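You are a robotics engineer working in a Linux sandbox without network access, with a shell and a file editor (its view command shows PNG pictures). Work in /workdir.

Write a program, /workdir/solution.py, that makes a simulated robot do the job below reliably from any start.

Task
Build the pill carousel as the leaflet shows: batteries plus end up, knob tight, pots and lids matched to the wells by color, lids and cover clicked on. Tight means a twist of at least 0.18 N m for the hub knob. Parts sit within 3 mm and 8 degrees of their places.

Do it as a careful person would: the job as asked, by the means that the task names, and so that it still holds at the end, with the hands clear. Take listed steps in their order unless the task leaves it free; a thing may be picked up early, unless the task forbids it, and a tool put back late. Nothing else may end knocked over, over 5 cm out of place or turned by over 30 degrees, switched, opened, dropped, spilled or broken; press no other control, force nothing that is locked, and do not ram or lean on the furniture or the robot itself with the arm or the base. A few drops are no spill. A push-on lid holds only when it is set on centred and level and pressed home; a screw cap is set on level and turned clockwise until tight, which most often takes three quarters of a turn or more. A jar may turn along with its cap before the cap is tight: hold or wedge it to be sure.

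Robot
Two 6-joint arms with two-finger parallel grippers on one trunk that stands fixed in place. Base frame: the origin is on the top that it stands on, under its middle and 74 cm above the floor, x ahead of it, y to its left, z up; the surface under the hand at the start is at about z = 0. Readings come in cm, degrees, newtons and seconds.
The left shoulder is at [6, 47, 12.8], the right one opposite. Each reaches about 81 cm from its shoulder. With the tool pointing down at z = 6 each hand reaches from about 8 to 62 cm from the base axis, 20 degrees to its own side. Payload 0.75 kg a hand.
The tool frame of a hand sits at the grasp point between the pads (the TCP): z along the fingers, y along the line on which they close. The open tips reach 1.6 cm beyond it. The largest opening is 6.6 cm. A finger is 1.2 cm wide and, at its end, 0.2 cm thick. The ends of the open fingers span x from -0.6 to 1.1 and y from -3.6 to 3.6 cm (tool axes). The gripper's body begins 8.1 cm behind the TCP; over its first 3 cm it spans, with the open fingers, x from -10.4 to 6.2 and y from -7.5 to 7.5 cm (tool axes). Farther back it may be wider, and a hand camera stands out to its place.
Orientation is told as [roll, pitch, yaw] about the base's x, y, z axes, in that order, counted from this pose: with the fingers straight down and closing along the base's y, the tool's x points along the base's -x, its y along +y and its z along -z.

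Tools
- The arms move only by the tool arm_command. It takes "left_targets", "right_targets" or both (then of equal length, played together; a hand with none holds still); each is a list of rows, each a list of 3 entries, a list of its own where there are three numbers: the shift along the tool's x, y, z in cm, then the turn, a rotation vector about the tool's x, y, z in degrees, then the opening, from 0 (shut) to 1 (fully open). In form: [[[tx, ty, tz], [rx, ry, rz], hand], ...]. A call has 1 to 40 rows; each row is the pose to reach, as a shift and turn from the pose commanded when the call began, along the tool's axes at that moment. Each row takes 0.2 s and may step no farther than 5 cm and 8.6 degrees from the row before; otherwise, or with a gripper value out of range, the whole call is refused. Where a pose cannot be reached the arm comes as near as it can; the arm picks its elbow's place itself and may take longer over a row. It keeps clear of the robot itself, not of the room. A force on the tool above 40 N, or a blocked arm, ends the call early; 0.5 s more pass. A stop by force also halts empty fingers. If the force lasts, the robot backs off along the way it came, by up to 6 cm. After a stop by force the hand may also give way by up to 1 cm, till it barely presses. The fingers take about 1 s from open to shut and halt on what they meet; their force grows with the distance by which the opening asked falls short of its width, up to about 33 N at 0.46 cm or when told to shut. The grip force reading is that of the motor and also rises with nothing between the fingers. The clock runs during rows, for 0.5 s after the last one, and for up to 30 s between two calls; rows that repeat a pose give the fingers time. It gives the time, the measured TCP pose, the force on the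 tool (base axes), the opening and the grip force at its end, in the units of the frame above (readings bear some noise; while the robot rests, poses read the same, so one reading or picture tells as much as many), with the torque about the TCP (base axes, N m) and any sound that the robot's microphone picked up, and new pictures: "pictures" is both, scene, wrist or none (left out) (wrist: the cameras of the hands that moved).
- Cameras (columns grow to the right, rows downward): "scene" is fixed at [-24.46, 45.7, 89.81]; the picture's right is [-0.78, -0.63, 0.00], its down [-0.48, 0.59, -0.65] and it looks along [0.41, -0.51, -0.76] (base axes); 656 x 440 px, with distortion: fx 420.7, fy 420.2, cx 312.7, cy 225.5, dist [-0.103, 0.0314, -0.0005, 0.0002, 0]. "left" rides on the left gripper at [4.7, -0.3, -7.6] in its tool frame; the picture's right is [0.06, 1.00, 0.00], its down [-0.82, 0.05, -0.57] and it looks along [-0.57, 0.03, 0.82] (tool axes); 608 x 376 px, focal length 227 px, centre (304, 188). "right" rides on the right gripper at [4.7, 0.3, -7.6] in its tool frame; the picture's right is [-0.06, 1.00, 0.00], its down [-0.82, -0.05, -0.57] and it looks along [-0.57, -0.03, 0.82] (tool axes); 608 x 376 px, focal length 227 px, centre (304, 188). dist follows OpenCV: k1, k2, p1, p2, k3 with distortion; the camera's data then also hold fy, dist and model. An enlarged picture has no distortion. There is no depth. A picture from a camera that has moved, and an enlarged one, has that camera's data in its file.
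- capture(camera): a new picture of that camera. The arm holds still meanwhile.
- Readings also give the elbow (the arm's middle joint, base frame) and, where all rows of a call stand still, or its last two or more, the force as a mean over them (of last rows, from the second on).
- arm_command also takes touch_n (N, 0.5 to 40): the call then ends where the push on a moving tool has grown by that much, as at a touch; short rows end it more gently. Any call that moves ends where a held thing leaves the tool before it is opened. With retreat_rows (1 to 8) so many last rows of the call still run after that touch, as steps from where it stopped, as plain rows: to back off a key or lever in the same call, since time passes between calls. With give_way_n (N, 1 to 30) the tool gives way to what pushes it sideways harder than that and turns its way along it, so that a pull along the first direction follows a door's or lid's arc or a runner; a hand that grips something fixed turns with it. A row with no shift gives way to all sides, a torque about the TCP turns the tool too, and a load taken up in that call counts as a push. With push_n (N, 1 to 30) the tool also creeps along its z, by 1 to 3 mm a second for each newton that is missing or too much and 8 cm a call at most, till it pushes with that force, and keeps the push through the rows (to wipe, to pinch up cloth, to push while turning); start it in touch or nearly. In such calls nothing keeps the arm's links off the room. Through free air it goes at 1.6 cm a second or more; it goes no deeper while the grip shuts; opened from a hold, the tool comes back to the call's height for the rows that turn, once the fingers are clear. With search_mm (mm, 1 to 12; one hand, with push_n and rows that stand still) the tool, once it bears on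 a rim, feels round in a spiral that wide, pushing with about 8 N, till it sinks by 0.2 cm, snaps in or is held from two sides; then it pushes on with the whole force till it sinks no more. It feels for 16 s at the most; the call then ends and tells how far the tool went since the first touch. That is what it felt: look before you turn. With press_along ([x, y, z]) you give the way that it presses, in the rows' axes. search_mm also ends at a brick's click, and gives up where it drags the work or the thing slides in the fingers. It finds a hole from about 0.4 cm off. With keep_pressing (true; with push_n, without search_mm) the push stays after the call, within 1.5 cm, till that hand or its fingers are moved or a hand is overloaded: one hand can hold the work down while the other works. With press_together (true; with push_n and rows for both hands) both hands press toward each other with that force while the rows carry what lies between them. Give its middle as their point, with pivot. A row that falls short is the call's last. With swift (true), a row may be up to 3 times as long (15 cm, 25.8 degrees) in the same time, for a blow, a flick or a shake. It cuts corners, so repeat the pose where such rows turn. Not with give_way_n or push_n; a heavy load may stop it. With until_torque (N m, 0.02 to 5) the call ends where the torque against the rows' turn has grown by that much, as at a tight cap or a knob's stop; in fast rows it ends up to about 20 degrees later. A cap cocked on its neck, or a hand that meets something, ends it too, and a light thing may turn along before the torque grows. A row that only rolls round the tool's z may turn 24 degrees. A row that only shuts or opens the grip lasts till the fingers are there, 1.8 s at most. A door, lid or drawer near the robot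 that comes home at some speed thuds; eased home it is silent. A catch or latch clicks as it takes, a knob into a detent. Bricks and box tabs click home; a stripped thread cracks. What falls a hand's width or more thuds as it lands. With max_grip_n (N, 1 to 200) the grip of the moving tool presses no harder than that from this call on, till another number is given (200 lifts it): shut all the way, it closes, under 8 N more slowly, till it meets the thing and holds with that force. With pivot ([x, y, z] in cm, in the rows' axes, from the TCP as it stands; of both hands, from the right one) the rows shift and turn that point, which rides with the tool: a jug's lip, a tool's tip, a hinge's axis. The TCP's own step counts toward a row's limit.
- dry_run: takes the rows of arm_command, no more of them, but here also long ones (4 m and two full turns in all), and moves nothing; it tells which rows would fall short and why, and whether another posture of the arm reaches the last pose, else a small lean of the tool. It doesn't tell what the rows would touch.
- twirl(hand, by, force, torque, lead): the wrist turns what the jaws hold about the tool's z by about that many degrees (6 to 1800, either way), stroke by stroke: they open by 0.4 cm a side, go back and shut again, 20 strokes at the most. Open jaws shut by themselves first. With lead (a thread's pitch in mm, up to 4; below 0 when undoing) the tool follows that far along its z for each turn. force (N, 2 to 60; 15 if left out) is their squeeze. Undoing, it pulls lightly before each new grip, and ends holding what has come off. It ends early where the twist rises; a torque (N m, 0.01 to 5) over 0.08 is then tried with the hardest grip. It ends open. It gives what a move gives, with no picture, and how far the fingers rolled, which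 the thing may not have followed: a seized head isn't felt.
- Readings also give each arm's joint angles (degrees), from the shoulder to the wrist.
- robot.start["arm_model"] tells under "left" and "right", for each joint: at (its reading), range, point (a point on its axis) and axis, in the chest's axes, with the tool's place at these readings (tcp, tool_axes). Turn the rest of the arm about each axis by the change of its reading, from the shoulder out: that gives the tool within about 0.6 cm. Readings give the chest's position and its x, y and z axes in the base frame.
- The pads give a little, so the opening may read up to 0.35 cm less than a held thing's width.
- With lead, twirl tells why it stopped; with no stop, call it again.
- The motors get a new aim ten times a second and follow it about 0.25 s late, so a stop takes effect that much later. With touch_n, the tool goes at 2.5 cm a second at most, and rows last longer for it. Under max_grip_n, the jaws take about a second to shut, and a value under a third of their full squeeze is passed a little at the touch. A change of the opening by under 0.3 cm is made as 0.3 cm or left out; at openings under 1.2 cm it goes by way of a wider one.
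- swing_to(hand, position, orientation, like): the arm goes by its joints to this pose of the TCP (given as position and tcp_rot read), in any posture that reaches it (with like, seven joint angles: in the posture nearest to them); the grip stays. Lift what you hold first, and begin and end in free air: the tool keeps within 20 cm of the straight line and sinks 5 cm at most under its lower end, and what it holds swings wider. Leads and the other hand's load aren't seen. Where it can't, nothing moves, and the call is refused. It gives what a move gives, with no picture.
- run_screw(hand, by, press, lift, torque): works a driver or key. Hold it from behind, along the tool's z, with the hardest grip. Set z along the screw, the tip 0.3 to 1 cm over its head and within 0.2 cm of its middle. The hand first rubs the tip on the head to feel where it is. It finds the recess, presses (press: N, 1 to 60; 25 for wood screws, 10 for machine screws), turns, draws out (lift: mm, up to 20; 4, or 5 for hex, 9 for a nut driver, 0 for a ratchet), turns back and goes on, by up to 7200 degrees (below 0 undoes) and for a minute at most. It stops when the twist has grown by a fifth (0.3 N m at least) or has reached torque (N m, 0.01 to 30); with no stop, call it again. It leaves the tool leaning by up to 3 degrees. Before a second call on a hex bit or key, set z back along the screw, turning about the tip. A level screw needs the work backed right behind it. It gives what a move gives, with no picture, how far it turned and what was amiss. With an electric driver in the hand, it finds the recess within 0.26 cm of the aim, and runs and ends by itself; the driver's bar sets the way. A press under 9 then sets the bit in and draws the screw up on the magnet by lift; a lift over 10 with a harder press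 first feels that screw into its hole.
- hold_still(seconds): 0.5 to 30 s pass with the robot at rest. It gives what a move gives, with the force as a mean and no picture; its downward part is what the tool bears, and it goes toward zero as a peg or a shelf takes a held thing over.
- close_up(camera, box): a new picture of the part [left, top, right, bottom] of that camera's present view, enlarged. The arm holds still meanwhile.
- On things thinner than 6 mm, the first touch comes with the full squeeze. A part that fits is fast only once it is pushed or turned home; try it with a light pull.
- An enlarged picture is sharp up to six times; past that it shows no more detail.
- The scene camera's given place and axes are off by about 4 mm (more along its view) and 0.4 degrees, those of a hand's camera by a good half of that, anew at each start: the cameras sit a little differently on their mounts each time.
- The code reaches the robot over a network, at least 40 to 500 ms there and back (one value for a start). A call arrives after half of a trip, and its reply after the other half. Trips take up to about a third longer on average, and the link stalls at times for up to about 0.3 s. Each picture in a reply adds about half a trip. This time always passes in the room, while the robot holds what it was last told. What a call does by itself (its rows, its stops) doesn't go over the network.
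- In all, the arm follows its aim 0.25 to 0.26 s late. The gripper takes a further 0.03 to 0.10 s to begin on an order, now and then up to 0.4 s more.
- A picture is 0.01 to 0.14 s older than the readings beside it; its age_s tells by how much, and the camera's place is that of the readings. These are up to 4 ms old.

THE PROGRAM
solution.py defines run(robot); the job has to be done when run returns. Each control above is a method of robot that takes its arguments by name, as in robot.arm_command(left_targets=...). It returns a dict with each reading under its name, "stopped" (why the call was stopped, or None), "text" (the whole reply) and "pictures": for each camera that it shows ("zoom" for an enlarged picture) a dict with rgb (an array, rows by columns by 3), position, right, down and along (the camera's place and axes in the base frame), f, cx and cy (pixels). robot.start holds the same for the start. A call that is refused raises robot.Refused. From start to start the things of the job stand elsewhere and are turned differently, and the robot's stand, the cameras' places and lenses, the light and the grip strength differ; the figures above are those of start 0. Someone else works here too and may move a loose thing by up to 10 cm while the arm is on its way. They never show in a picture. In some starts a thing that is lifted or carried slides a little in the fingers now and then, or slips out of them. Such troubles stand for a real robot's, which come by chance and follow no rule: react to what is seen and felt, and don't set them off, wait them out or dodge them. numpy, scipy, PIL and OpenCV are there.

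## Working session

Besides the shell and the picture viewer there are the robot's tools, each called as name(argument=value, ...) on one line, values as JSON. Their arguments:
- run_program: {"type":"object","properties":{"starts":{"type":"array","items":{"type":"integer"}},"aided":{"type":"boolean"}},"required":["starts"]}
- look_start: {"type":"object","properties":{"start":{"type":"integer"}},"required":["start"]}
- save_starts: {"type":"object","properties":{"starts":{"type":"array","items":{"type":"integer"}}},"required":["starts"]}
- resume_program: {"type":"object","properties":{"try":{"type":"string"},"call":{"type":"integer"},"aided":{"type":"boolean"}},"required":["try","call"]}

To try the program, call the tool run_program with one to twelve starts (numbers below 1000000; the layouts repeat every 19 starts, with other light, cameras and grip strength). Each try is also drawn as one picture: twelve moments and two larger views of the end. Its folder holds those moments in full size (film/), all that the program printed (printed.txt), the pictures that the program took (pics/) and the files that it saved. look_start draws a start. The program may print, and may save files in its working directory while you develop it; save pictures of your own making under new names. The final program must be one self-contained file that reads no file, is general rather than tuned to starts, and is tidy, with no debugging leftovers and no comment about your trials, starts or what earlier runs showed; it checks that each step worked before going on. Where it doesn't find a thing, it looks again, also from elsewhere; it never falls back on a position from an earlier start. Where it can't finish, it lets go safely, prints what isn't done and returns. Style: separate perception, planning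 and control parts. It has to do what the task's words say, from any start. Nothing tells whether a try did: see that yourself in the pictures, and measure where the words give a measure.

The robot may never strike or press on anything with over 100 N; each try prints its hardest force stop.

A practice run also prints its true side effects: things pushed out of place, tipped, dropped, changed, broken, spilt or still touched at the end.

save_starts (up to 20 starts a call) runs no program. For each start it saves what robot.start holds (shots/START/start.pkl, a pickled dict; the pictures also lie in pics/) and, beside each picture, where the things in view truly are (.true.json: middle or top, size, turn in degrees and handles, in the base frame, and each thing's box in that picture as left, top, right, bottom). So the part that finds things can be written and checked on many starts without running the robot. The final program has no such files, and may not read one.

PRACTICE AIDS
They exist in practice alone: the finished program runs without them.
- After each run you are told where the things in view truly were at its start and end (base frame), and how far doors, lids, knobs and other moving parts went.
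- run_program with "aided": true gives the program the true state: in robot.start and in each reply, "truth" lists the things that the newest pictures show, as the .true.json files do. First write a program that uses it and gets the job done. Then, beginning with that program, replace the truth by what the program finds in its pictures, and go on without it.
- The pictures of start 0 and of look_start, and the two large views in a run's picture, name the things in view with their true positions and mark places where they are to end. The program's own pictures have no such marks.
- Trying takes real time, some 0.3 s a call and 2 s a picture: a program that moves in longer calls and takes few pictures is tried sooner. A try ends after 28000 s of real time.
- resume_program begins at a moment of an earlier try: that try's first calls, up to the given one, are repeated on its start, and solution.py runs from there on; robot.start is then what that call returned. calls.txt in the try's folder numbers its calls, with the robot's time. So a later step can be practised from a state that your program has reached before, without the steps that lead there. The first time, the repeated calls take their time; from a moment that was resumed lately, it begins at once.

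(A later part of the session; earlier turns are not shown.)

```bash
cd /workdir && cat src/d_fit.py src/e_belief.py
```

```text
# ======================================================================================
# Perception: fitting a shape's edges to a picture.
# ======================================================================================

TABLE_DEPTH, TABLE_SIDE = 72.0, 72.0


class View:
    """A picture without distortion, and the camera that took it."""

    def __init__(self, picture, source=None, gap=None):
        self.source, self.gap = source, gap
        self.rgb = np.ascontiguousarray(picture['rgb'])
        self.f, self.centre = picture['f'], np.array([picture['cx'], picture['cy']])
        self.height, self.width = self.rgb.shape[:2]
        axes = np.array([picture['right'], picture['down'], picture['along']], float).T
        self.read_camera = pose(Rotation.from_matrix(axes).as_matrix(), picture['position'])
        self.camera = self.read_camera
        self.lab = cv2.cvtColor(self.rgb.astype(np.float32) / 255, cv2.COLOR_RGB2Lab)
        self.smooth = cv2.GaussianBlur(self.lab, (0, 0), 0.8)
        self.blockers = []
        self._edge_maps = {}

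    @property
    def eye(self):
        return self.camera[:3, 3]

    def project(self, points):
        local = carry(inverse(self.camera), points)
        return self.centre + self.f * local[..., :2] / np.maximum(local[..., 2:], 0.1)

    def rays(self, pixels):
        flat = (np.asarray(pixels, float) - self.centre) / self.f
        return np.concatenate([flat, np.ones_like(flat[..., :1])], -1) @ self.camera[:3, :3].T

    def on_level(self, pixels, z):
        rays = self.rays(pixels)
        return self.eye + rays * (z - self.eye[2]) / np.minimum(rays[..., 2:], -1e-3)

    def inside(self, pixels, border=2):
        return np.all((pixels > border) & (pixels < np.array([self.width, self.height]) - border), -1)

    def pixel_size(self, point):
        return max(carry(inverse(self.camera), point)[2], 1.0) / self.f

    def sample(self, image, pixels):
        grid = (np.asarray(pixels) - 0.5).astype(np.float32).reshape(len(pixels), -1, 2)
        values = cv2.remap(image, grid, None, cv2.INTER_LINEAR, borderMode=cv2.BORDER_REPLICATE)
        return values.reshape(*np.shape(pixels)[:-1], *image.shape[2:])

    def shows(self, points, others=()):
        """Which points lie in the picture and behind none of the (shape, pose) pairs."""
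        seen = self.inside(self.project(points))
        for shape, frame in itertools.chain(self.blockers, others):
            if seen.any():
                back = inverse(frame)
                seen[seen] = ~shape.hides(carry(back, points[seen]), carry(back, self.eye), 0.08)
        return seen

    def edge_maps(self, scale):
        """For each of eight directions, how strong an edge runs that way within `scale` pixels."""
        if scale not in self._edge_maps:
            small = cv2.resize(self.lab, None, fx=1 / scale, fy=1 / scale, interpolation=cv2.INTER_AREA)
            small = cv2.GaussianBlur(small, (0, 0), 0.6)
            gx, gy = (cv2.Sobel(small, cv2.CV_32F, *order) / 8 for order in ((1, 0), (0, 1)))
            xx, yy, xy = (gx * gx).sum(2), (gy * gy).sum(2), (gx * gy).sum(2)
            power = np.sqrt((xx - yy) ** 2 + 4 * xy ** 2)
            normal = 0.5 * np.arctan2(2 * xy, xx - yy)
            strength = power / (power + 9)
            maps = [strength * np.exp(4 * (np.cos(2 * (normal - k * np.pi / 8)) - 1)) for k in range(8)]
            maps = [cv2.GaussianBlur(m.astype(np.float32), (0, 0), 0.7) for m in maps]
            maps = [m - 0.7 * cv2.blur(m, (11, 11)) for m in maps]
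            self._edge_maps[scale] = np.pad(np.array(maps), ((0, 0), (1, 1), (1, 1)))
        return self._edge_maps[scale]

    def edge_strength(self, x, y, depth, directions, scale):
        """The edge maps at points that are given in the camera's axes."""
        maps, zoom = self.edge_maps(scale), np.float32(self.f / scale) / np.maximum(depth, np.float32(0.1))
        columns = np.clip(np.float32(self.centre[0] / scale + 1) + x * zoom, 0, maps.shape[2] - 1).astype(np.int32)
        rows = np.clip(np.float32(self.centre[1] / scale + 1) + y * zoom, 0, maps.shape[1] - 1).astype(np.int32)
        return maps[directions, rows, columns]

    def has_edges(self, points, pixels):
        """Which points are in sight and have a fair share of edges within so many pixels."""
        strong = (self.edge_maps(2).max(0) > 0.2).astype(np.float32)
        size = int(pixels * 1.3) | 1
        near = cv2.blur(strong, (size, size)) * size
        return self.shows(points) & (self.sample(near, self.project(points) / 2 + 1) > 2.5)


class Fit:
    """A pose, the share of the shape's visible edges that the picture bears out, and the pose's information."""

    def __init__(self, frame, support=0.0, count=0, information=None):
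        self.pose, self.support, self.count, self.information = frame, support, count, information


def visible_edges(view, shape, frame, others=(), spacing=4.0):
    """The shape's edge points that the view shows, their pixels and the edges' normals in the picture."""
    eye = carry(inverse(frame), view.eye)
    local, along = shape.edges(eye, max(spacing * view.pixel_size(frame[:3, 3]), 0.05))
    keep = ~shape.hides(local, eye)
    keep[keep] = view.shows(carry(frame, local[keep]), others)
    local, along = local[keep], along[keep]
    pixels = view.project(carry(frame, local))
    tangents = unit(view.project(carry(frame, local + 0.01 * along)) - pixels + 1e-12)
    return local, pixels, np.c_[-tangents[:, 1], tangents[:, 0]]


def edge_candidates(view, pixels, normals, reach):
    """Along each normal: where edges of that direction lie and how much each one counts."""
    steps = np.arange(-reach - 1, reach + 1.01, 0.5)
    line = pixels[:, None] + steps[None, :, None] * normals[:, None]
    aside = np.c_[normals[:, 1], -normals[:, 0]][:, None]
    left, middle, right = (view.sample(view.smooth, line + k * aside) for k in (-1.2, 0, 1.2))
    profile = (left + middle + right) / 3
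    across = np.linalg.norm(profile[:, 2:] - profile[:, :-2], axis=2)
    along = np.linalg.norm(right - left, axis=2)[:, 1:-1] / 2.4
    before, peak, after = across[:, :-2], across[:, 1:-1], across[:, 2:]
    is_edge = (peak > before) & (peak >= after) & (peak > 1.0) & (along[:, 1:-1] < 0.5 * peak + 0.3)
    offsets = steps[2:-2] + 0.25 * (before - after) / np.minimum(before - 2 * peak + after, -1e-6)
    return np.where(is_edge, offsets, 0), is_edge * peak ** 2 / (peak ** 2 + 6)


def refine(view, shape, frame, slack, others=(), reach=5.0, prior=None):
    """Pull the shape's edges onto the picture's.

    `slack` holds the standard deviations (three turns, three shifts, base axes) of the pose about `prior`.
    """
    prior = frame if prior is None else prior
    stiffness = np.diag(1 / np.square(slack))
    support, count, information = 0.0, 0, np.zeros((6, 6))
    for width in np.geomspace(reach / 2, 0.6, 6):
        local, pixels, normals = visible_edges(view, shape, frame, others)
        count = len(local)
        if count < 10:
            return Fit(frame)
        offsets, weights = edge_candidates(view, pixels, normals, math.ceil(3 * width))
        for _ in range(3):
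            points = carry(frame, local)
            now = view.project(points)
            misses = offsets - ((now - pixels) * normals).sum(1)[:, None]
            likely = weights * np.exp(-0.5 * (misses / width) ** 2)
            total = likely.sum(1)
            miss = (likely * misses).sum(1) / np.maximum(total, 1e-9)
            trust = weights.max(1) * total / (total + 0.15)
            pull = np.stack([((view.project(points + 1e-3 * axis) - now) * normals).sum(1) for axis in np.eye(3)], 1) / 1e-3
            jacobian = np.c_[np.radians(np.cross(points - frame[:3, 3], pull)), pull]
            information = jacobian.T @ (jacobian * trust[:, None]) / (1 + width) ** 2
            strain = np.r_[turn_vector(frame[:3, :3] @ prior[:3, :3].T), frame[:3, 3] - prior[:3, 3]]
            step = np.linalg.solve(information + stiffness,
                                   jacobian.T @ (trust * miss) / (1 + width) ** 2 - stiffness @ strain)
            frame = pose(turn(step[:3]) @ frame[:3, :3], frame[:3, 3] + step[3:])
        support = float((weights * np.exp(-0.5 * (misses / 0.9) ** 2)).max(1).mean())
    return Fit(frame, support, count, information)


def sweep(view, shape, frame, radius, others=(), keep=3):
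    """The best matches of the shape within `radius` cm of its pose, across the line of sight."""
    middle = frame[:3, 3]
    sight = unit(middle - view.eye)
    span = np.linalg.norm(middle - view.eye)
    pixel = view.pixel_size(middle)
    scale = int(np.clip(round(radius / pixel / 25), 1, 4))
    local, pixels, normals = visible_edges(view, shape, frame, others, 2.5 * scale)
    if len(local) < 10:
        return []
    chosen = np.linspace(0, len(local) - 1, min(len(local), 250)).astype(int)
    bins = np.round(np.arctan2(normals[chosen, 1], normals[chosen, 0]) * 8 / np.pi).astype(int) % 8
    side = unit(np.cross(view.camera[:3, 1], sight))
    steps = np.arange(-radius, radius + 1e-6, scale * pixel)
    grid = np.stack(np.meshgrid(steps, steps), -1).reshape(-1, 2)
    swings = turn(np.degrees(grid / span) @ np.array([side, np.cross(sight, side)]))
    seen = (view.camera[:3, :3].T @ swings).astype(np.float32) @ (carry(frame, local[chosen]) - view.eye).T.astype(np.float32)
    scores = view.edge_strength(seen[:, 0], seen[:, 1], seen[:, 2], bins, scale).mean(1).reshape(len(steps), len(steps))
    peaks = np.flatnonzero(scores >= cv2.dilate(scores, np.ones((5, 5))))
    best = peaks[np.argsort(-scores.flat[peaks])[:keep]]
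    return [(scores.flat[k], pose(swings[k] @ frame[:3, :3], view.eye + swings[k] @ (middle - view.eye)), scale)
            for k in best]


def match(view, shape, frame, radius, others=(), turns=((0, 0, 0),), slack=(6, 6, 6, 2, 2, 2)):
    """The best fit of the shape within `radius` cm of its pose, begun from each of the given turns."""
    starts = []
    for vector in turns:
        starts += sweep(view, shape, pose(turn(vector) @ frame[:3, :3], frame[:3, 3]), radius, others)
    starts.sort(key=lambda start: -start[0])
    fits = [polish(view, shape, start, scale, slack, others) for score, start, scale in starts[:3] if score > 0.7 * starts[0][0]]
    return max(fits, key=lambda fit: fit.support, default=Fit(frame))


def polish(view, shape, frame, scale, slack, others=()):
    rough = refine(view, shape, frame, slack, others, 2.5 * scale + 2)
    return refine(view, shape, rough.pose, slack, others, 3.0, frame)


def share_in_sight(view, shape, frame, others=()):
    """How much shows of those edges that face the camera."""
    eye = carry(inverse(frame), view.eye)
    local, _ = shape.edges(eye, 0.5)
    return float(view.shows(carry(frame, local[~shape.hides(local, eye)]), others).mean())


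def comb(view, kind, attitude, is_free, keep):
    """The best matches of a resting part anywhere on the free table."""
    tile = max(8.0, 1.5 * kind.radius)
    found = []
    for x, y in itertools.product(np.arange(tile / 2, TABLE_DEPTH, tile), np.arange(tile / 2 - TABLE_SIDE, TABLE_SIDE, tile)):
        middle = np.array([x, y, attitude[2, 3]])
        pixel = view.pixel_size(middle)
        if not 8 < kind.radius / pixel < view.width or not view.inside(view.project(middle), -0.7 * tile / pixel):
            continue
        scale = int(np.clip(kind.radius / pixel / 15, 2, 5))
        steps = np.arange(-tile / 2, tile / 2, scale * pixel)
        shifts = np.c_[np.stack(np.meshgrid(steps, steps), -1).reshape(-1, 2), np.zeros(len(steps) ** 2)]
        likely = is_free(middle + shifts) & view.has_edges(middle + shifts + UP * kind.height / 2, kind.radius / pixel)
        for yaw in np.arange(0, kind.period or 1, max(3.0, min(12.0, 60 * scale * pixel / kind.radius))) if likely.any() else ():
            frame = standing(x, y, 0, yaw) @ attitude
            if kind is LEAFLET and (abs(wrap(yaw)) > 45 or x < 30):
                continue
            scores = np.zeros((len(steps), len(steps)), np.float32)
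            scores.flat[likely] = match_scores(view, kind.shape, frame, shifts[likely], scale)
            peaks = np.flatnonzero((scores >= cv2.dilate(scores, np.ones((7, 7)))) & (scores > 0.12))
            found += [(scores.flat[k], shifted(frame, shifts[k]), scale) for k in peaks[np.argsort(-scores.flat[peaks])[:3]]]
    best = []
    for _, frame, scale in sorted(found, key=lambda match: -match[0]):
        if len(best) < keep and all(distance(frame, other) > 1.5 or abs(wrap(yaw_of(frame) - yaw_of(other))) > 25 for other, _ in best):
            best.append((frame, scale))
    return best


def match_scores(view, shape, frame, shifts, scale):
    """How well the picture's edges match the shape's, for each shift of its pose."""
    eye = carry(inverse(frame), view.eye)
    local, along = shape.edges(eye, 2.5 * scale * view.pixel_size(frame[:3, 3]))
    chosen = np.flatnonzero(~shape.hides(local, eye))
    chosen = chosen[::1 + len(chosen) // 100]
    if not len(chosen):
        return 0
    points = carry(frame, local[chosen])
    tangents = view.project(points + 0.01 * along[chosen] @ frame[:3, :3].T) - view.project(points)
    bins = np.round(np.arctan2(tangents[:, 0], -tangents[:, 1]) * 8 / np.pi).astype(int) % 8
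    seen = (shifts @ view.camera[:3, :3]).astype(np.float32)[:, None] + carry(inverse(view.camera), points).astype(np.float32)
    return view.edge_strength(seen[..., 0], seen[..., 1], seen[..., 2], bins, scale).mean(1)


def tint(view, points, others=()):
    """Hue, saturation and brightness of the more colourful half of these points, or None if too few show."""
    points = points[view.shows(points, others)]
    if len(points) < 4:
        return None
    rgb = view.sample(view.rgb, view.project(points)).astype(np.float32) / 255
    saturation = np.ptp(rgb, axis=1) / (rgb.max(1) + 0.1)
    middle = np.median(rgb[saturation >= np.median(saturation)], axis=0)
    return cv2.cvtColor(middle[None, None], cv2.COLOR_RGB2HSV)[0, 0]


def skin_tint(view, kind, frame, others=()):
    skin = kind.skin[~kind.shape.hides(kind.skin, carry(inverse(frame), view.eye))]
    return tint(view, carry(frame, skin), others)


# ======================================================================================
# Perception: one Kalman filter for the arms' errors, the cameras' mounts and the parts' places.
# ======================================================================================

class Belief:
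    """An arm's state is its joints' offsets and sag and its camera's turn and shift; a part's is x, y, yaw."""

    ARM_DOUBT = [1.0, 1.0, 1.0, 2.5, 2.5, 4.0] + [0, 0.3, 0.3, 0, 0.8, 0] + [0.2] * 3 + [0.17] * 3
    SCENE_DOUBT = [0.35] * 3 + [0.5] * 3

    def __init__(self):
        self.mean, self.spread, self.slots = np.zeros(0), np.zeros((0, 0)), {}
        for hand in SIDES:
            self.reset(hand, np.zeros(len(self.ARM_DOUBT)), self.ARM_DOUBT)
        self.reset('scene', np.zeros(6), self.SCENE_DOUBT)

    def reset(self, key, mean, doubt):
        if key not in self.slots:
            self.slots[key] = np.arange(len(mean)) + len(self.mean)
            self.mean, self.spread = np.pad(self.mean, (0, len(mean))), np.pad(self.spread, (0, len(mean)))
        slot = self.slots[key]
        self.mean[slot] = mean
        self.spread[slot] = self.spread[:, slot] = 0
        self.loosen(key, doubt)

    def loosen(self, key, doubt):
        self.spread[self.slots[key], self.slots[key]] += np.square(doubt)

    def state(self, key):
        return self.mean[self.slots[key]]

    def joint_error(self, hand, joints):
        state = self.state(hand)
        return state[:6] + state[6:12] * gravity_load(hand, joints)

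    def true_tool(self, hand, read):
        joints = joints_for(hand, read)
        return tool_at(hand, joints + self.joint_error(hand, joints)) @ inverse(tool_at(hand, joints)) @ read

    def read_joints(self, hand, tool):
        joints = joints_for(hand, tool)
        return joints - self.joint_error(hand, joints)

    def mount(self, hand):
        state = self.state(hand)
        return pose(turn(state[12:15]) @ MOUNTS[hand][:3, :3], MOUNTS[hand][:3, 3] + state[15:])

    def camera(self, source, read_camera):
        if source in SIDES:
            return self.true_tool(source, read_camera @ inverse(MOUNTS[source])) @ self.mount(source)
        state = self.state(source)
        return pose(turn(state[:3]) @ read_camera[:3, :3], read_camera[:3, 3] + state[3:])

    def place(self, part, frame, doubt=1.0):
        """Start afresh on a part that rests at this pose."""
        yaw = yaw_of(frame) if abs(frame[2, 0]) < 0.7 else heading(frame[:3, 2])
        part.attitude = inverse(standing(*frame[:2, 3], 0, yaw)) @ frame
        self.reset(part, [*frame[:2, 3], yaw], [doubt, doubt, 10 * doubt])

    def pose_of(self, part):
        x, y, yaw = self.state(part)
        return standing(x, y, 0, yaw) @ part.attitude

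    def update(self, keys, expect, fit, noise, gate):
        """Take in a fitted pose unless it lies more than `gate` deviations from the expected one."""
        def miss():
            expected = expect()
            return np.r_[turn_vector(fit.pose[:3, :3] @ expected[:3, :3].T), fit.pose[:3, 3] - expected[:3, 3]]

        residual, jacobian = miss(), np.zeros((6, len(self.mean)))
        for index in np.concatenate([self.slots[key] for key in keys]):
            self.mean[index] += 1e-3
            jacobian[:, index] = (residual - miss()) / 1e-3
            self.mean[index] -= 1e-3
        noise = noise + 4 * np.linalg.inv(fit.information + 1e-5 * np.eye(6))
        weight = np.linalg.inv(jacobian @ self.spread @ jacobian.T + noise)
        surprise = math.sqrt(residual @ weight @ residual)
        if surprise < gate:
            gain = self.spread @ jacobian.T @ weight / max(1.0, surprise / 4) ** 2
            self.mean += gain @ residual
            self.spread -= gain @ jacobian @ self.spread
            self.spread = (self.spread + self.spread.T) / 2
        return surprise

    def see(self, view, part, fit, gate=7.0):
        """Take in a resting part's fit in a view; returns how surprising it was."""
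        sight = fit.pose[:3, 3] - view.eye
        noise = np.diag([part.kind.tilt_doubt ** 2] * 3 + [0.02 ** 2] * 3)
        noise[3:, 3:] += np.outer(sight, sight) * part.kind.size_doubt ** 2
        assumed = view.camera
        surprise = self.update((view.source, part), lambda: assumed @ inverse(
            self.camera(view.source, view.read_camera)) @ self.pose_of(part), fit, noise, gate)
        return surprise
```

```bash
cd /workdir && cat src/f_sight.py src/g_plan.py
```

```text
# ======================================================================================
# Perception: finding the parts, telling their colours and keeping track of them.
# ======================================================================================

TINTS = {'red': (359, 9, 0.72), 'orange': (23, 7, 0.75), 'yellow': (43, 8, 0.78), 'green': (120, 25, 0.45),
         'blue': (224, 14, 0.55), 'purple': (278, 18, 0.48), 'pink': (339, 10, 0.4)}
UPRIGHT = np.eye(4)


def colour_cost(seen, colour):
    if seen is None:
        return 2.0
    hue, spread, saturation = TINTS[colour]
    return math.hypot(wrap(seen[0] - hue) / spread, (seen[1] - saturation) / 0.2)


def looks_like(kind, seen):
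    """Whether a tint could be that of this kind of part."""
    if seen is None:
        return False
    hue, saturation, brightness = seen
    if kind in (POT, LID):
        return saturation > 0.2 and min(colour_cost(seen, colour) for colour in COLOURS) < 3
    if kind is BUSHING:
        return 20 < hue < 60 and saturation > 0.45
    if kind in (BASE, KNOB):
        return brightness < 0.6 and saturation * brightness < 0.17
    return saturation < 0.35 and (kind is BATTERY or brightness > 0.25)


def agrees(part, seen):
    """Whether a tint speaks for no other colour than the part's."""
    return not part.colour or colour_cost(seen, part.colour) < min(colour_cost(seen, colour) for colour in COLOURS) + 1


class World:
    """The parts and what is known of their places."""

    def __init__(self):
        self.belief = Belief()
        self.leaflet, self.base, self.wheel, self.cover, self.bushing, self.knob = (
            Part(kind) for kind in (LEAFLET, BASE, WHEEL, COVER, BUSHING, KNOB))
        self.batteries = [Part(BATTERY), Part(BATTERY)]
        self.pots, self.lids = ({colour: Part(kind, colour) for colour in COLOURS} for kind in (POT, LID))
        self.parts = [self.leaflet, self.base, self.wheel, *self.pots.values(), *self.lids.values(), self.cover,
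                      *self.batteries, self.knob, self.bushing]

    def pose_of(self, part):
        return self.belief.pose_of(part)

    def seat_pose(self, seat):
        return self.pose_of(seat.carrier) @ seat.offset

    def lost(self, kind=None):
        return [part for part in self.parts if part.state == 'lost' and kind in (None, part.kind)]

    def solids(self, near, within, but=()):
        """The (shape, pose) pairs of the resting parts around a point."""
        resting = [(part, self.pose_of(part)) for part in self.parts if part.state in ('loose', 'fitted') and part not in but]
        return [(part.kind.shape, frame) for part, frame in resting
                if np.linalg.norm(frame[:2, 3] - near[:2]) < within + part.kind.radius + 7 * (part.kind is BASE)]

    def room_at(self, points, but=()):
        """How far points just above the table are from the known things."""
        points = np.c_[points[:, :2], np.full(len(points), 0.2)]
        room = FIXTURES.distances(points)
        for shape, frame in self.solids(points.mean(0), np.ptp(points, axis=0).max() + 12, but):
            room = np.minimum(room, shape.distances(carry(inverse(frame), points)))
        return room


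class Eyes:
    """Takes pictures and feeds what they show to the world."""

    def __init__(self, link, world):
        self.link, self.world, self.belief = link, world, world.belief
        self.lenses = {source: View(picture) for source, picture in link.robot.start['pictures'].items()}

    def take(self, source, box=None):
        lens = self.lenses[source]
        box = box or [0, 0, lens.width, lens.height]
        picture = self.link.call('close_up', camera=source, box=[float(value) for value in box])['pictures']['zoom']
        return self.correct(View(picture, source, self.link.readings.get(f'{source}_finger_gap')))

    def correct(self, view):
        """Bring a view's camera, and the fingers before it, up to date with the belief."""
        view.camera = self.belief.camera(view.source, view.read_camera)
        if view.source in SIDES:
            view.blockers = [(fingers_shape(view.gap), self.tool_of(view))]
        return view

    def tool_of(self, view):
        return view.camera @ inverse(self.belief.mount(view.source))

    def aim_at(self, source, points, tool=None):
        """An enlarged picture that holds these points; a hand's camera needs its tool's pose."""
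        lens = self.lenses[source]
        if source in SIDES:
            lens.camera = tool @ self.belief.mount(source)
        size = np.array([lens.width, lens.height], float)
        pixels = np.clip(lens.project(points), 0, size)
        extent = size * np.clip((np.ptp(pixels, axis=0) / size).max(), 0.25, 1)
        corner = np.clip((pixels.min(0) + pixels.max(0) - extent) / 2, 0, size - extent)
        return self.take(source, [*corner, *(corner + extent)])

    def fit_resting(self, view, part, frame, radius, others=(), turns=((0, 0, 0),)):
        others = [*others, *self.world.solids(frame[:3, 3], part.kind.radius + 5, [part])]
        fit = match(view, part.kind.shape, frame, radius, others, turns)
        fit.tint = skin_tint(view, part.kind, fit.pose, others)
        return fit

    def observe(self, view, part, radius, others=(), turns=((0, 0, 0),)):
        """Look for a resting part near its believed place and take in what shows; returns the fit if it is there."""
        fit = self.fit_resting(self.correct(view), part, self.world.pose_of(part), radius, others, turns)
        before = self.world.pose_of(part)  #dev
        likely = fit.support > 0.42 and fit.count > 30 and agrees(part, fit.tint)
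        surprise = self.belief.see(view, part, fit) if likely else math.inf
        note('   observe', part, view.source, 'sup', fit.support, fit.count, 'miss', fit.pose[:3, 3] - before[:3, 3], turn_vector(fit.pose[:3, :3] @ before[:3, :3].T), 'sur', surprise, 'now', self.belief.state(part), 'tint', fit.tint)  #dev
        return fit if surprise < 7 else None

    def missing(self, view, parts):
        """Those of the resting parts that ought to show plainly in a view and don't."""
        for part in parts:
            frame = self.world.pose_of(part)
            others = self.world.solids(frame[:3, 3], part.kind.radius + 5, [part])
            if part.kind.radius > 15 * view.pixel_size(frame[:3, 3]) and share_in_sight(view, part.kind.shape, frame, others) > 0.8:
                fit = self.fit_resting(view, part, frame, 1.0)
                note('   audit', part, fit.support, fit.count, fit.tint)  #dev
                if fit.support < 0.35:
                    yield part

    def candidates(self, view, kind, attitude):
        """Fits of this kind of part on the free table, each with its merit."""
        small = min(kind.radius, 2.4)
        for frame, scale in comb(view, kind, attitude, lambda points: self.world.room_at(points) > small - 0.8,
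                                 len(self.world.lost(kind)) + 2):
            others = self.world.solids(frame[:3, 3], kind.radius + 5)
            fit = polish(view, kind.shape, frame, scale, (2, 2, 6, 1, 1, 0.6), others)
            fit.tint = skin_tint(view, kind, fit.pose, others)
            merit = fit.support * min(1.0, 0.3 + share_in_sight(view, kind.shape, fit.pose, others)) if fit.count else 0
            if merit > 0.35: note('   cand', kind.name, view.source, 'merit', merit, fit.support, fit.count, fit.pose[:3, 3], yaw_of(fit.pose), fit.tint, looks_like(kind, fit.tint))  #dev
            if merit > kind.least_merit and looks_like(kind, fit.tint):
                yield merit, view, fit, frame

    def find(self, kind, views, attitude=UPRIGHT):
        """Give the lost parts of a kind the places of the best candidates in these views."""
        lost, chosen, sure = self.world.lost(kind), [], 0
        for view in views:
            if sure < len(lost):
                chosen = sorted(chosen + list(self.candidates(self.correct(view), kind, attitude)), key=lambda found: -found[0])
                chosen = [found for k, found in enumerate(chosen)
                          if all(distance(found[3], other[3]) > 1.6 * max(kind.radius, 2) for other in chosen[:k])]
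                sure = sum(found[0] > kind.least_merit + 0.15 for found in chosen)
        costs = np.array([[-4 * merit + (colour_cost(fit.tint, part.colour) if part.colour else 0) for part in lost]
                          for merit, _, fit, _ in chosen]).reshape(len(chosen), len(lost))
        for row, column in zip(*linear_sum_assignment(np.minimum(costs, 0))):
            if costs[row, column] < 0:
                self.adopt(lost[column], *chosen[row][1:])

    def adopt(self, part, view, fit, frame):
        """Begin to track a part from a fit and the resting pose that goes with it."""
        if part.kind is WHEEL:
            fit.pose = self.match_wells(view, fit.pose)
        if part.kind.period:
            frame = pose(turn([0, 0, wrap(yaw_of(fit.pose) - yaw_of(frame))]) @ frame[:3, :3], frame[:3, 3])
        self.belief.place(part, frame, 2.0)
        part.state = 'loose'
        if part.kind is not LEAFLET:
            self.belief.see(view, part, fit)
        note('found', part, self.belief.state(part), 'sup', fit.support, fit.tint)  #dev

    def match_wells(self, view, frame):
        """The wheel's pose, turned by whole wells so that their colours agree."""
        seen = [tint(view, carry(frame, circle(2.14, WELL_RIM, WELLS[colour]))) for colour in COLOURS]
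        shift = min(range(7), key=lambda k: sum(min(colour_cost(seen[(i + k) % 7], colour), 4) for i, colour in enumerate(COLOURS)))
        return frame @ standing(0, 0, 0, -shift * 360 / 7)

    def calibrate(self, part, views):
        """Learn the arms' errors from every view that shows enough of a large part."""
        for view in views:
            frame = self.world.pose_of(part)
            if view.source in SIDES and share_in_sight(self.correct(view), part.kind.shape, frame) > 0.35:
                self.observe(view, part, 3.0, turns=[(0, 0, yaw) for yaw in (-4, 0, 4)])

    def in_hand(self, view, part, held):
        """The pose of a held part in the tool's axes, or None if it doesn't show near the believed one."""
        tool = self.tool_of(self.correct(view))
        fit = match(view, part.kind.shape, tool @ held, 0.5, slack=(3, 3, 3, 1, 1, 1))
        if fit.support < 0.6:
            swings = [angle * tool[:3, 1] for angle in (-20, -10, 0, 10, 20)]
            fit = max([fit] + [match(view, part.kind.shape, shifted(tool @ held, -drop * UP), 1.0, turns=swings)
                               for drop in (0, 0.5, 1.0)], key=lambda fit: fit.support)
        note('   in hand', part, 'sup', fit.support, fit.count, 'pos', (inverse(tool) @ fit.pose)[:3, 3], 'moved', (inverse(tool) @ fit.pose)[:3, 3] - held[:3, 3], turn_vector((inverse(tool) @ fit.pose)[:3, :3] @ held[:3, :3].T), 'tint', skin_tint(view, part.kind, fit.pose))  #dev
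        return inverse(tool) @ fit.pose if fit.support > 0.45 else None


# ======================================================================================
# Planning: which hand takes a part, how it is turned, and which way it goes.
# ======================================================================================

PRECISE_STRETCH, FULL_STRETCH = 58.6, 59.8
LEANS = (0, 10, 20, 28)
RELAY_COST = 3.0
PLAY = (0.9, 0.6, 0.35)


@dataclass
class Grasp:
    """One end of a move: the tool's pose, and how far each finger stands off the part while open."""
    cost: float = math.inf
    tool: np.ndarray = None
    play: float = 0.0


@dataclass
class Move:
    """`stop` is a resting pose on the way to the seat, or None if the move ends there."""
    hand: str = ''
    take: Grasp = None
    leave: Grasp = None
    stop: np.ndarray = None
    cost: float = math.inf


def bearing(hand, frame):
    return heading(frame[:3, 3] - shoulder(hand))


def tool_yaw(tool):
    return heading(tool[:3, 1]) - 90


def twist_of(hand, tool):
    return wrap(tool_yaw(tool) - bearing(hand, tool))


def around(hand, radius, angle, z, lean=0.0):
    """A tool pose that points away from the shoulder; positive angles are on the arm's outer side."""
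    angle *= SIDES[hand]
    return pose(pointing(angle, lean), [*(shoulder(hand)[:2] + radius * spin(2, angle)[:2, 0]), z])


def within_reach(hand, tool):
    wrist = tool[:3, 3] - HAND * tool[:3, 2] - shoulder(hand)
    excess = math.hypot(*wrist[:2]) - math.sqrt(max(FULL_STRETCH ** 2 - wrist[2] ** 2, 0))
    return shifted(tool, -max(excess, 0) * unit(wrist * [1, 1, 0]))


def grip_pose(kind, point, yaw, lean):
    """The tool's pose with the fingertips' pads at this point."""
    axes = pointing(yaw, lean)
    return pose(axes, point - axes @ [0 if kind is KNOB else 0.2, 0, TIP - 0.15 - 0.5 * math.sin(math.radians(abs(lean)))])


def grip_point(kind, frame):
    return carry(frame, [0, 0, kind.height - kind.bite + 0.15])


def outline(kind):
    """Points on a part's outside."""
    if kind is COVER:
        return np.array(list(itertools.product((-2.36, 0, 2.36), np.linspace(-4.36, 4.36, 5), (0, 4.47))))
    return np.r_[circle(kind.radius, 0, count=int(8 + 4 * kind.radius)), circle(kind.radius, min(kind.height, 1.6), count=8), [[0, 0, 0]]]


class Planner:
    def __init__(self, world):
        self.world = world

    def obstacles(self, near, within, but=()):
        return [(FIXTURES, np.eye(4)), *self.world.solids(near, within, but)]

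    @staticmethod
    def room(points, obstacles):
        """How far each point is from the table and the obstacles."""
        room = points[:, 2].copy()
        for shape, frame in obstacles:
            room = np.minimum(room, shape.distances(carry(inverse(frame), points)))
        return room

    def grasp_at(self, hand, kind, tool, obstacles):
        """What it costs to bring the hand down to this pose and to open or shut it there."""
        raised = shifted(tool, 3 * UP)
        joints = joints_for(hand, tool)
        if stretch(hand, raised) > PRECISE_STRETCH or (np.abs(joints - JOINT_RANGE.mean(1)) > np.ptp(JOINT_RANGE, axis=1) / 2 - 8).any():
            return Grasp()
        best = Grasp()
        for play in PLAY:
            points, needs = hand_points(min(kind.width + 2 * play, WIDEST))
            low = carry(tool, points)
            spare = self.room(np.r_[low, low + 6 * UP], obstacles) - np.tile(needs, 2)
            spare[:len(low)] += (low[:, 2] < 0.6) * 0.3
            cost = (max(stretch(hand, raised) - 54, 0) ** 2 / 20 + abs(twist_of(hand, tool)) / 150 + (PLAY[0] - play)
                    + 4 * max(0.5 - spare.min(), 0))
            if spare.min() > 0 and cost < best.cost:
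                best = Grasp(cost, tool, play)
            if spare.min() > 0.5 or spare.min() < -0.8:
                break
        return best

    def grasps(self, hand, part, frame, lean, step=15):
        """The grasps of an upright part at this pose, by their yaw relative to it."""
        obstacles = self.obstacles(frame[:3, 3], 16, [part])
        yaws = (90, 270) if part.kind is COVER else range(0, 360, step)
        point = grip_point(part.kind, frame)
        return [self.grasp_at(hand, part.kind, grip_pose(part.kind, point, yaw_of(frame) + yaw, lean), obstacles) for yaw in yaws]

    @staticmethod
    def pair(hand, kind, lean, takes, leaves):
        """The cheapest move from these grasps at its two ends; the wheel must be held the same way at both."""
        def cheapest(grasps):
            return min(grasps, key=lambda grasp: grasp.cost)
        pairs = zip(takes, leaves) if kind is WHEEL else [(cheapest(takes), cheapest(leaves))]
        return min((Move(hand, take, leave, None, take.cost + leave.cost + abs(lean) / 10) for take, leave in pairs),
                   key=lambda move: move.cost)

    def move(self, part, goal):
        """The next move that brings a part toward its goal, by way of a free spot if that is better."""
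        kind, start = part.kind, self.world.pose_of(part)
        ways = [(hand, lean) for hand in SIDES for lean in LEANS + (-10, -20) * (kind is COVER)]
        takes = {way: self.grasps(way[0], part, start, way[1]) for way in ways}
        leaves = {way: self.grasps(way[0], part, goal, way[1]) for way in ways if kind is not KNOB or way[1] == 0}
        best = min((self.pair(way[0], kind, way[1], takes[way], leaves[way]) for way in leaves), key=lambda move: move.cost)
        first, second = (min(ends, key=lambda way: min(grasp.cost for grasp in ends[way]) + abs(way[1]) / 10) for ends in (takes, leaves))
        least = sum(min(grasp.cost for grasp in ends[way]) + abs(way[1]) / 10 for ends, way in ((takes, first), (leaves, second)))
        for spot in self.free_spots(part, first[0], second[0]) if least + RELAY_COST < best.cost else ():
            move = self.pair(first[0], kind, first[1], takes[first], self.grasps(first[0], part, spot, first[1]))
            onward = self.pair(second[0], kind, second[1], self.grasps(second[0], part, spot, second[1]), leaves[second])
            if move.cost + onward.cost + RELAY_COST < best.cost:
                best = Move(move.hand, move.take, move.leave, spot, move.cost + onward.cost + RELAY_COST)
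        return best

    def free_spots(self, part, *hands, count=6):
        """Resting poses on the free table that these hands reach with ease, the best first."""
        grid = np.array([(x, y, 0) for x in np.arange(6, 50, 1.5) for y in np.arange(-45, 46, 1.5)])
        room = self.world.room_at(grid, [part]) - part.kind.radius
        spans = np.array([np.linalg.norm(grid[:, :2] - shoulder(hand)[:2], axis=1) for hand in hands])
        high = self.room(grid + 9 * UP, self.obstacles(grid.mean(0), 70, [part]))
        merit = (np.minimum(room, 4) + 0.3 * np.minimum(high, 8) - 0.5 * np.maximum(spans - 49, 0).sum(0) - 0.3 * np.maximum(22 - spans, 0).sum(0)
                 - 0.02 * np.linalg.norm(grid - self.world.pose_of(part)[:3, 3], axis=1))
        spots = []
        for k in np.argsort(-merit):
            if room[k] > 1.2 and len(spots) < count and all(np.linalg.norm(grid[k] - spot[:3, 3]) > 4 for spot in spots):
                spots.append(standing(*grid[k], 0.5 * (bearing(hands[0], pose(None, grid[k])) + bearing(hands[-1], pose(None, grid[k]))) + 90))
        return spots

    @staticmethod
    def viewpoints(middle):
        """Hands and their poses for looking at a place from two sides, and then at the table around it, the nearest first."""
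        grid = sorted((np.array(place, float) for place in itertools.product((10, 26, 42, 58), range(-63, 64, 18))),
                      key=lambda place: np.linalg.norm(place - middle))
        for place, twist in [(middle, 0), (middle, 70), (middle, -70)] + [(place, 0) for place in grid]:
            hand = 'left' if place[1] > 0 else 'right'
            away = place - shoulder(hand)[:2]
            if np.linalg.norm(away) > 8:
                yaw, reach = heading(away) + twist, np.linalg.norm(away)
                axes = pointing(yaw, np.clip(1.5 * (reach - 50), 0, 18) * (twist == 0))
                spot = shoulder(hand)[:2] + unit(away) * np.clip(reach - 4 * (twist == 0), 17, 48)
                yield hand, pose(axes, [*spot, 17])

    def route(self, hand, start, goal, gap, load=None):
        """Tool poses from start to goal that keep the hand, and the points of its load, clear of everything."""
        points, needs = hand_points(gap)
        if load is not None:
            points, needs = np.r_[points, load], np.r_[needs, np.full(len(load), 0.1)]
        obstacles = self.obstacles((start[:3, 3] + goal[:3, 3]) / 2, distance(start, goal) / 2 + 30)
        best = (-math.inf, None)
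        for lift, bow in itertools.product((0, 2, 4, 6, 8, 11, 14, 18, 22), (0, 1, -1)):
            path = self.arch(hand, start, goal, min(start[2, 3], goal[2, 3]) + lift, bow)
            spare = (self.room(np.vstack([carry(tool, points) for tool in path]), obstacles).reshape(len(path), -1) - needs).min(1)
            gone = np.r_[0, np.cumsum(np.linalg.norm(np.diff([tool[:3, 3] for tool in path], axis=0), axis=1))]
            wanted = np.minimum(1.6, np.minimum(spare[0] + 0.15 * gone, spare[-1] + 0.15 * (gone[-1] - gone)))
            cramped = max(0, 15 - min(distance(tool, pose(None, shoulder(hand))) for tool in path[len(path) // 3:-len(path) // 3]))
            merit = (spare - wanted).min() - 0.1 * cramped
            if merit > best[0] + 0.05:
                best = (merit, path)
            if merit > -0.1:
                break
        if best[0] < -0.1: note('   tight route', best[0])  #dev
        return best[1]

    @staticmethod
    def arch(hand, start, goal, height, bow):
        """A path that rises to a height, crosses straight or bowed about the shoulder, and comes down."""
        ends, foot = np.array([start[:3, 3], goal[:3, 3]]), shoulder(hand) * [1, 1, 0]
        radii = np.linalg.norm(ends[:, :2] - foot[:2], axis=1)
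        bearings, twists = [bearing(hand, tool) for tool in (start, goal)], [twist_of(hand, tool) for tool in (start, goal)]
        leans = [turn_vector(spin(2, -tool_yaw(tool)) @ tool[:3, :3] @ TOOL_DOWN) for tool in (start, goal)]
        span = max(distance(start, goal), abs(twists[1] - twists[0]) / 5, np.linalg.norm(leans[1] - leans[0]) / 4, 1.0)
        path = []
        for t in np.linspace(0, 1, int(span / 1.5) + 2):
            straight = ends[0] + t * (ends[1] - ends[0])
            curved = foot + np.interp(t, (0, 1), radii) * spin(2, np.interp(t, (0, 1), bearings))[:, 0]
            place = curved if bow > 0 else straight + bow * 0.3 * min(span, 40) * math.sin(math.pi * t) * unit(curved - foot)
            yaw = heading(place - foot) + np.interp(t, (0, 1), twists)
            axes = spin(2, yaw) @ turn(leans[0] + t * (leans[1] - leans[0])) @ TOOL_DOWN
            path.append(pose(axes, [*place[:2], max(height, min(ends[:, 2]) if height > min(ends[:, 2]) else straight[2])]))
        for k, tool in enumerate(path):
            along = span * k / (len(path) - 1)
            tool[2, 3] = max(tool[2, 3], start[2, 3] - 0.7 * along, goal[2, 3] - 0.7 * (span - along))
        path = [start, *steps_between(start, path[0], 1.5), *path[1:], *steps_between(path[-1], goal, 1.5)]
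        return [start, *(within_reach(hand, tool) for tool in path[1:-1]), goal]
```

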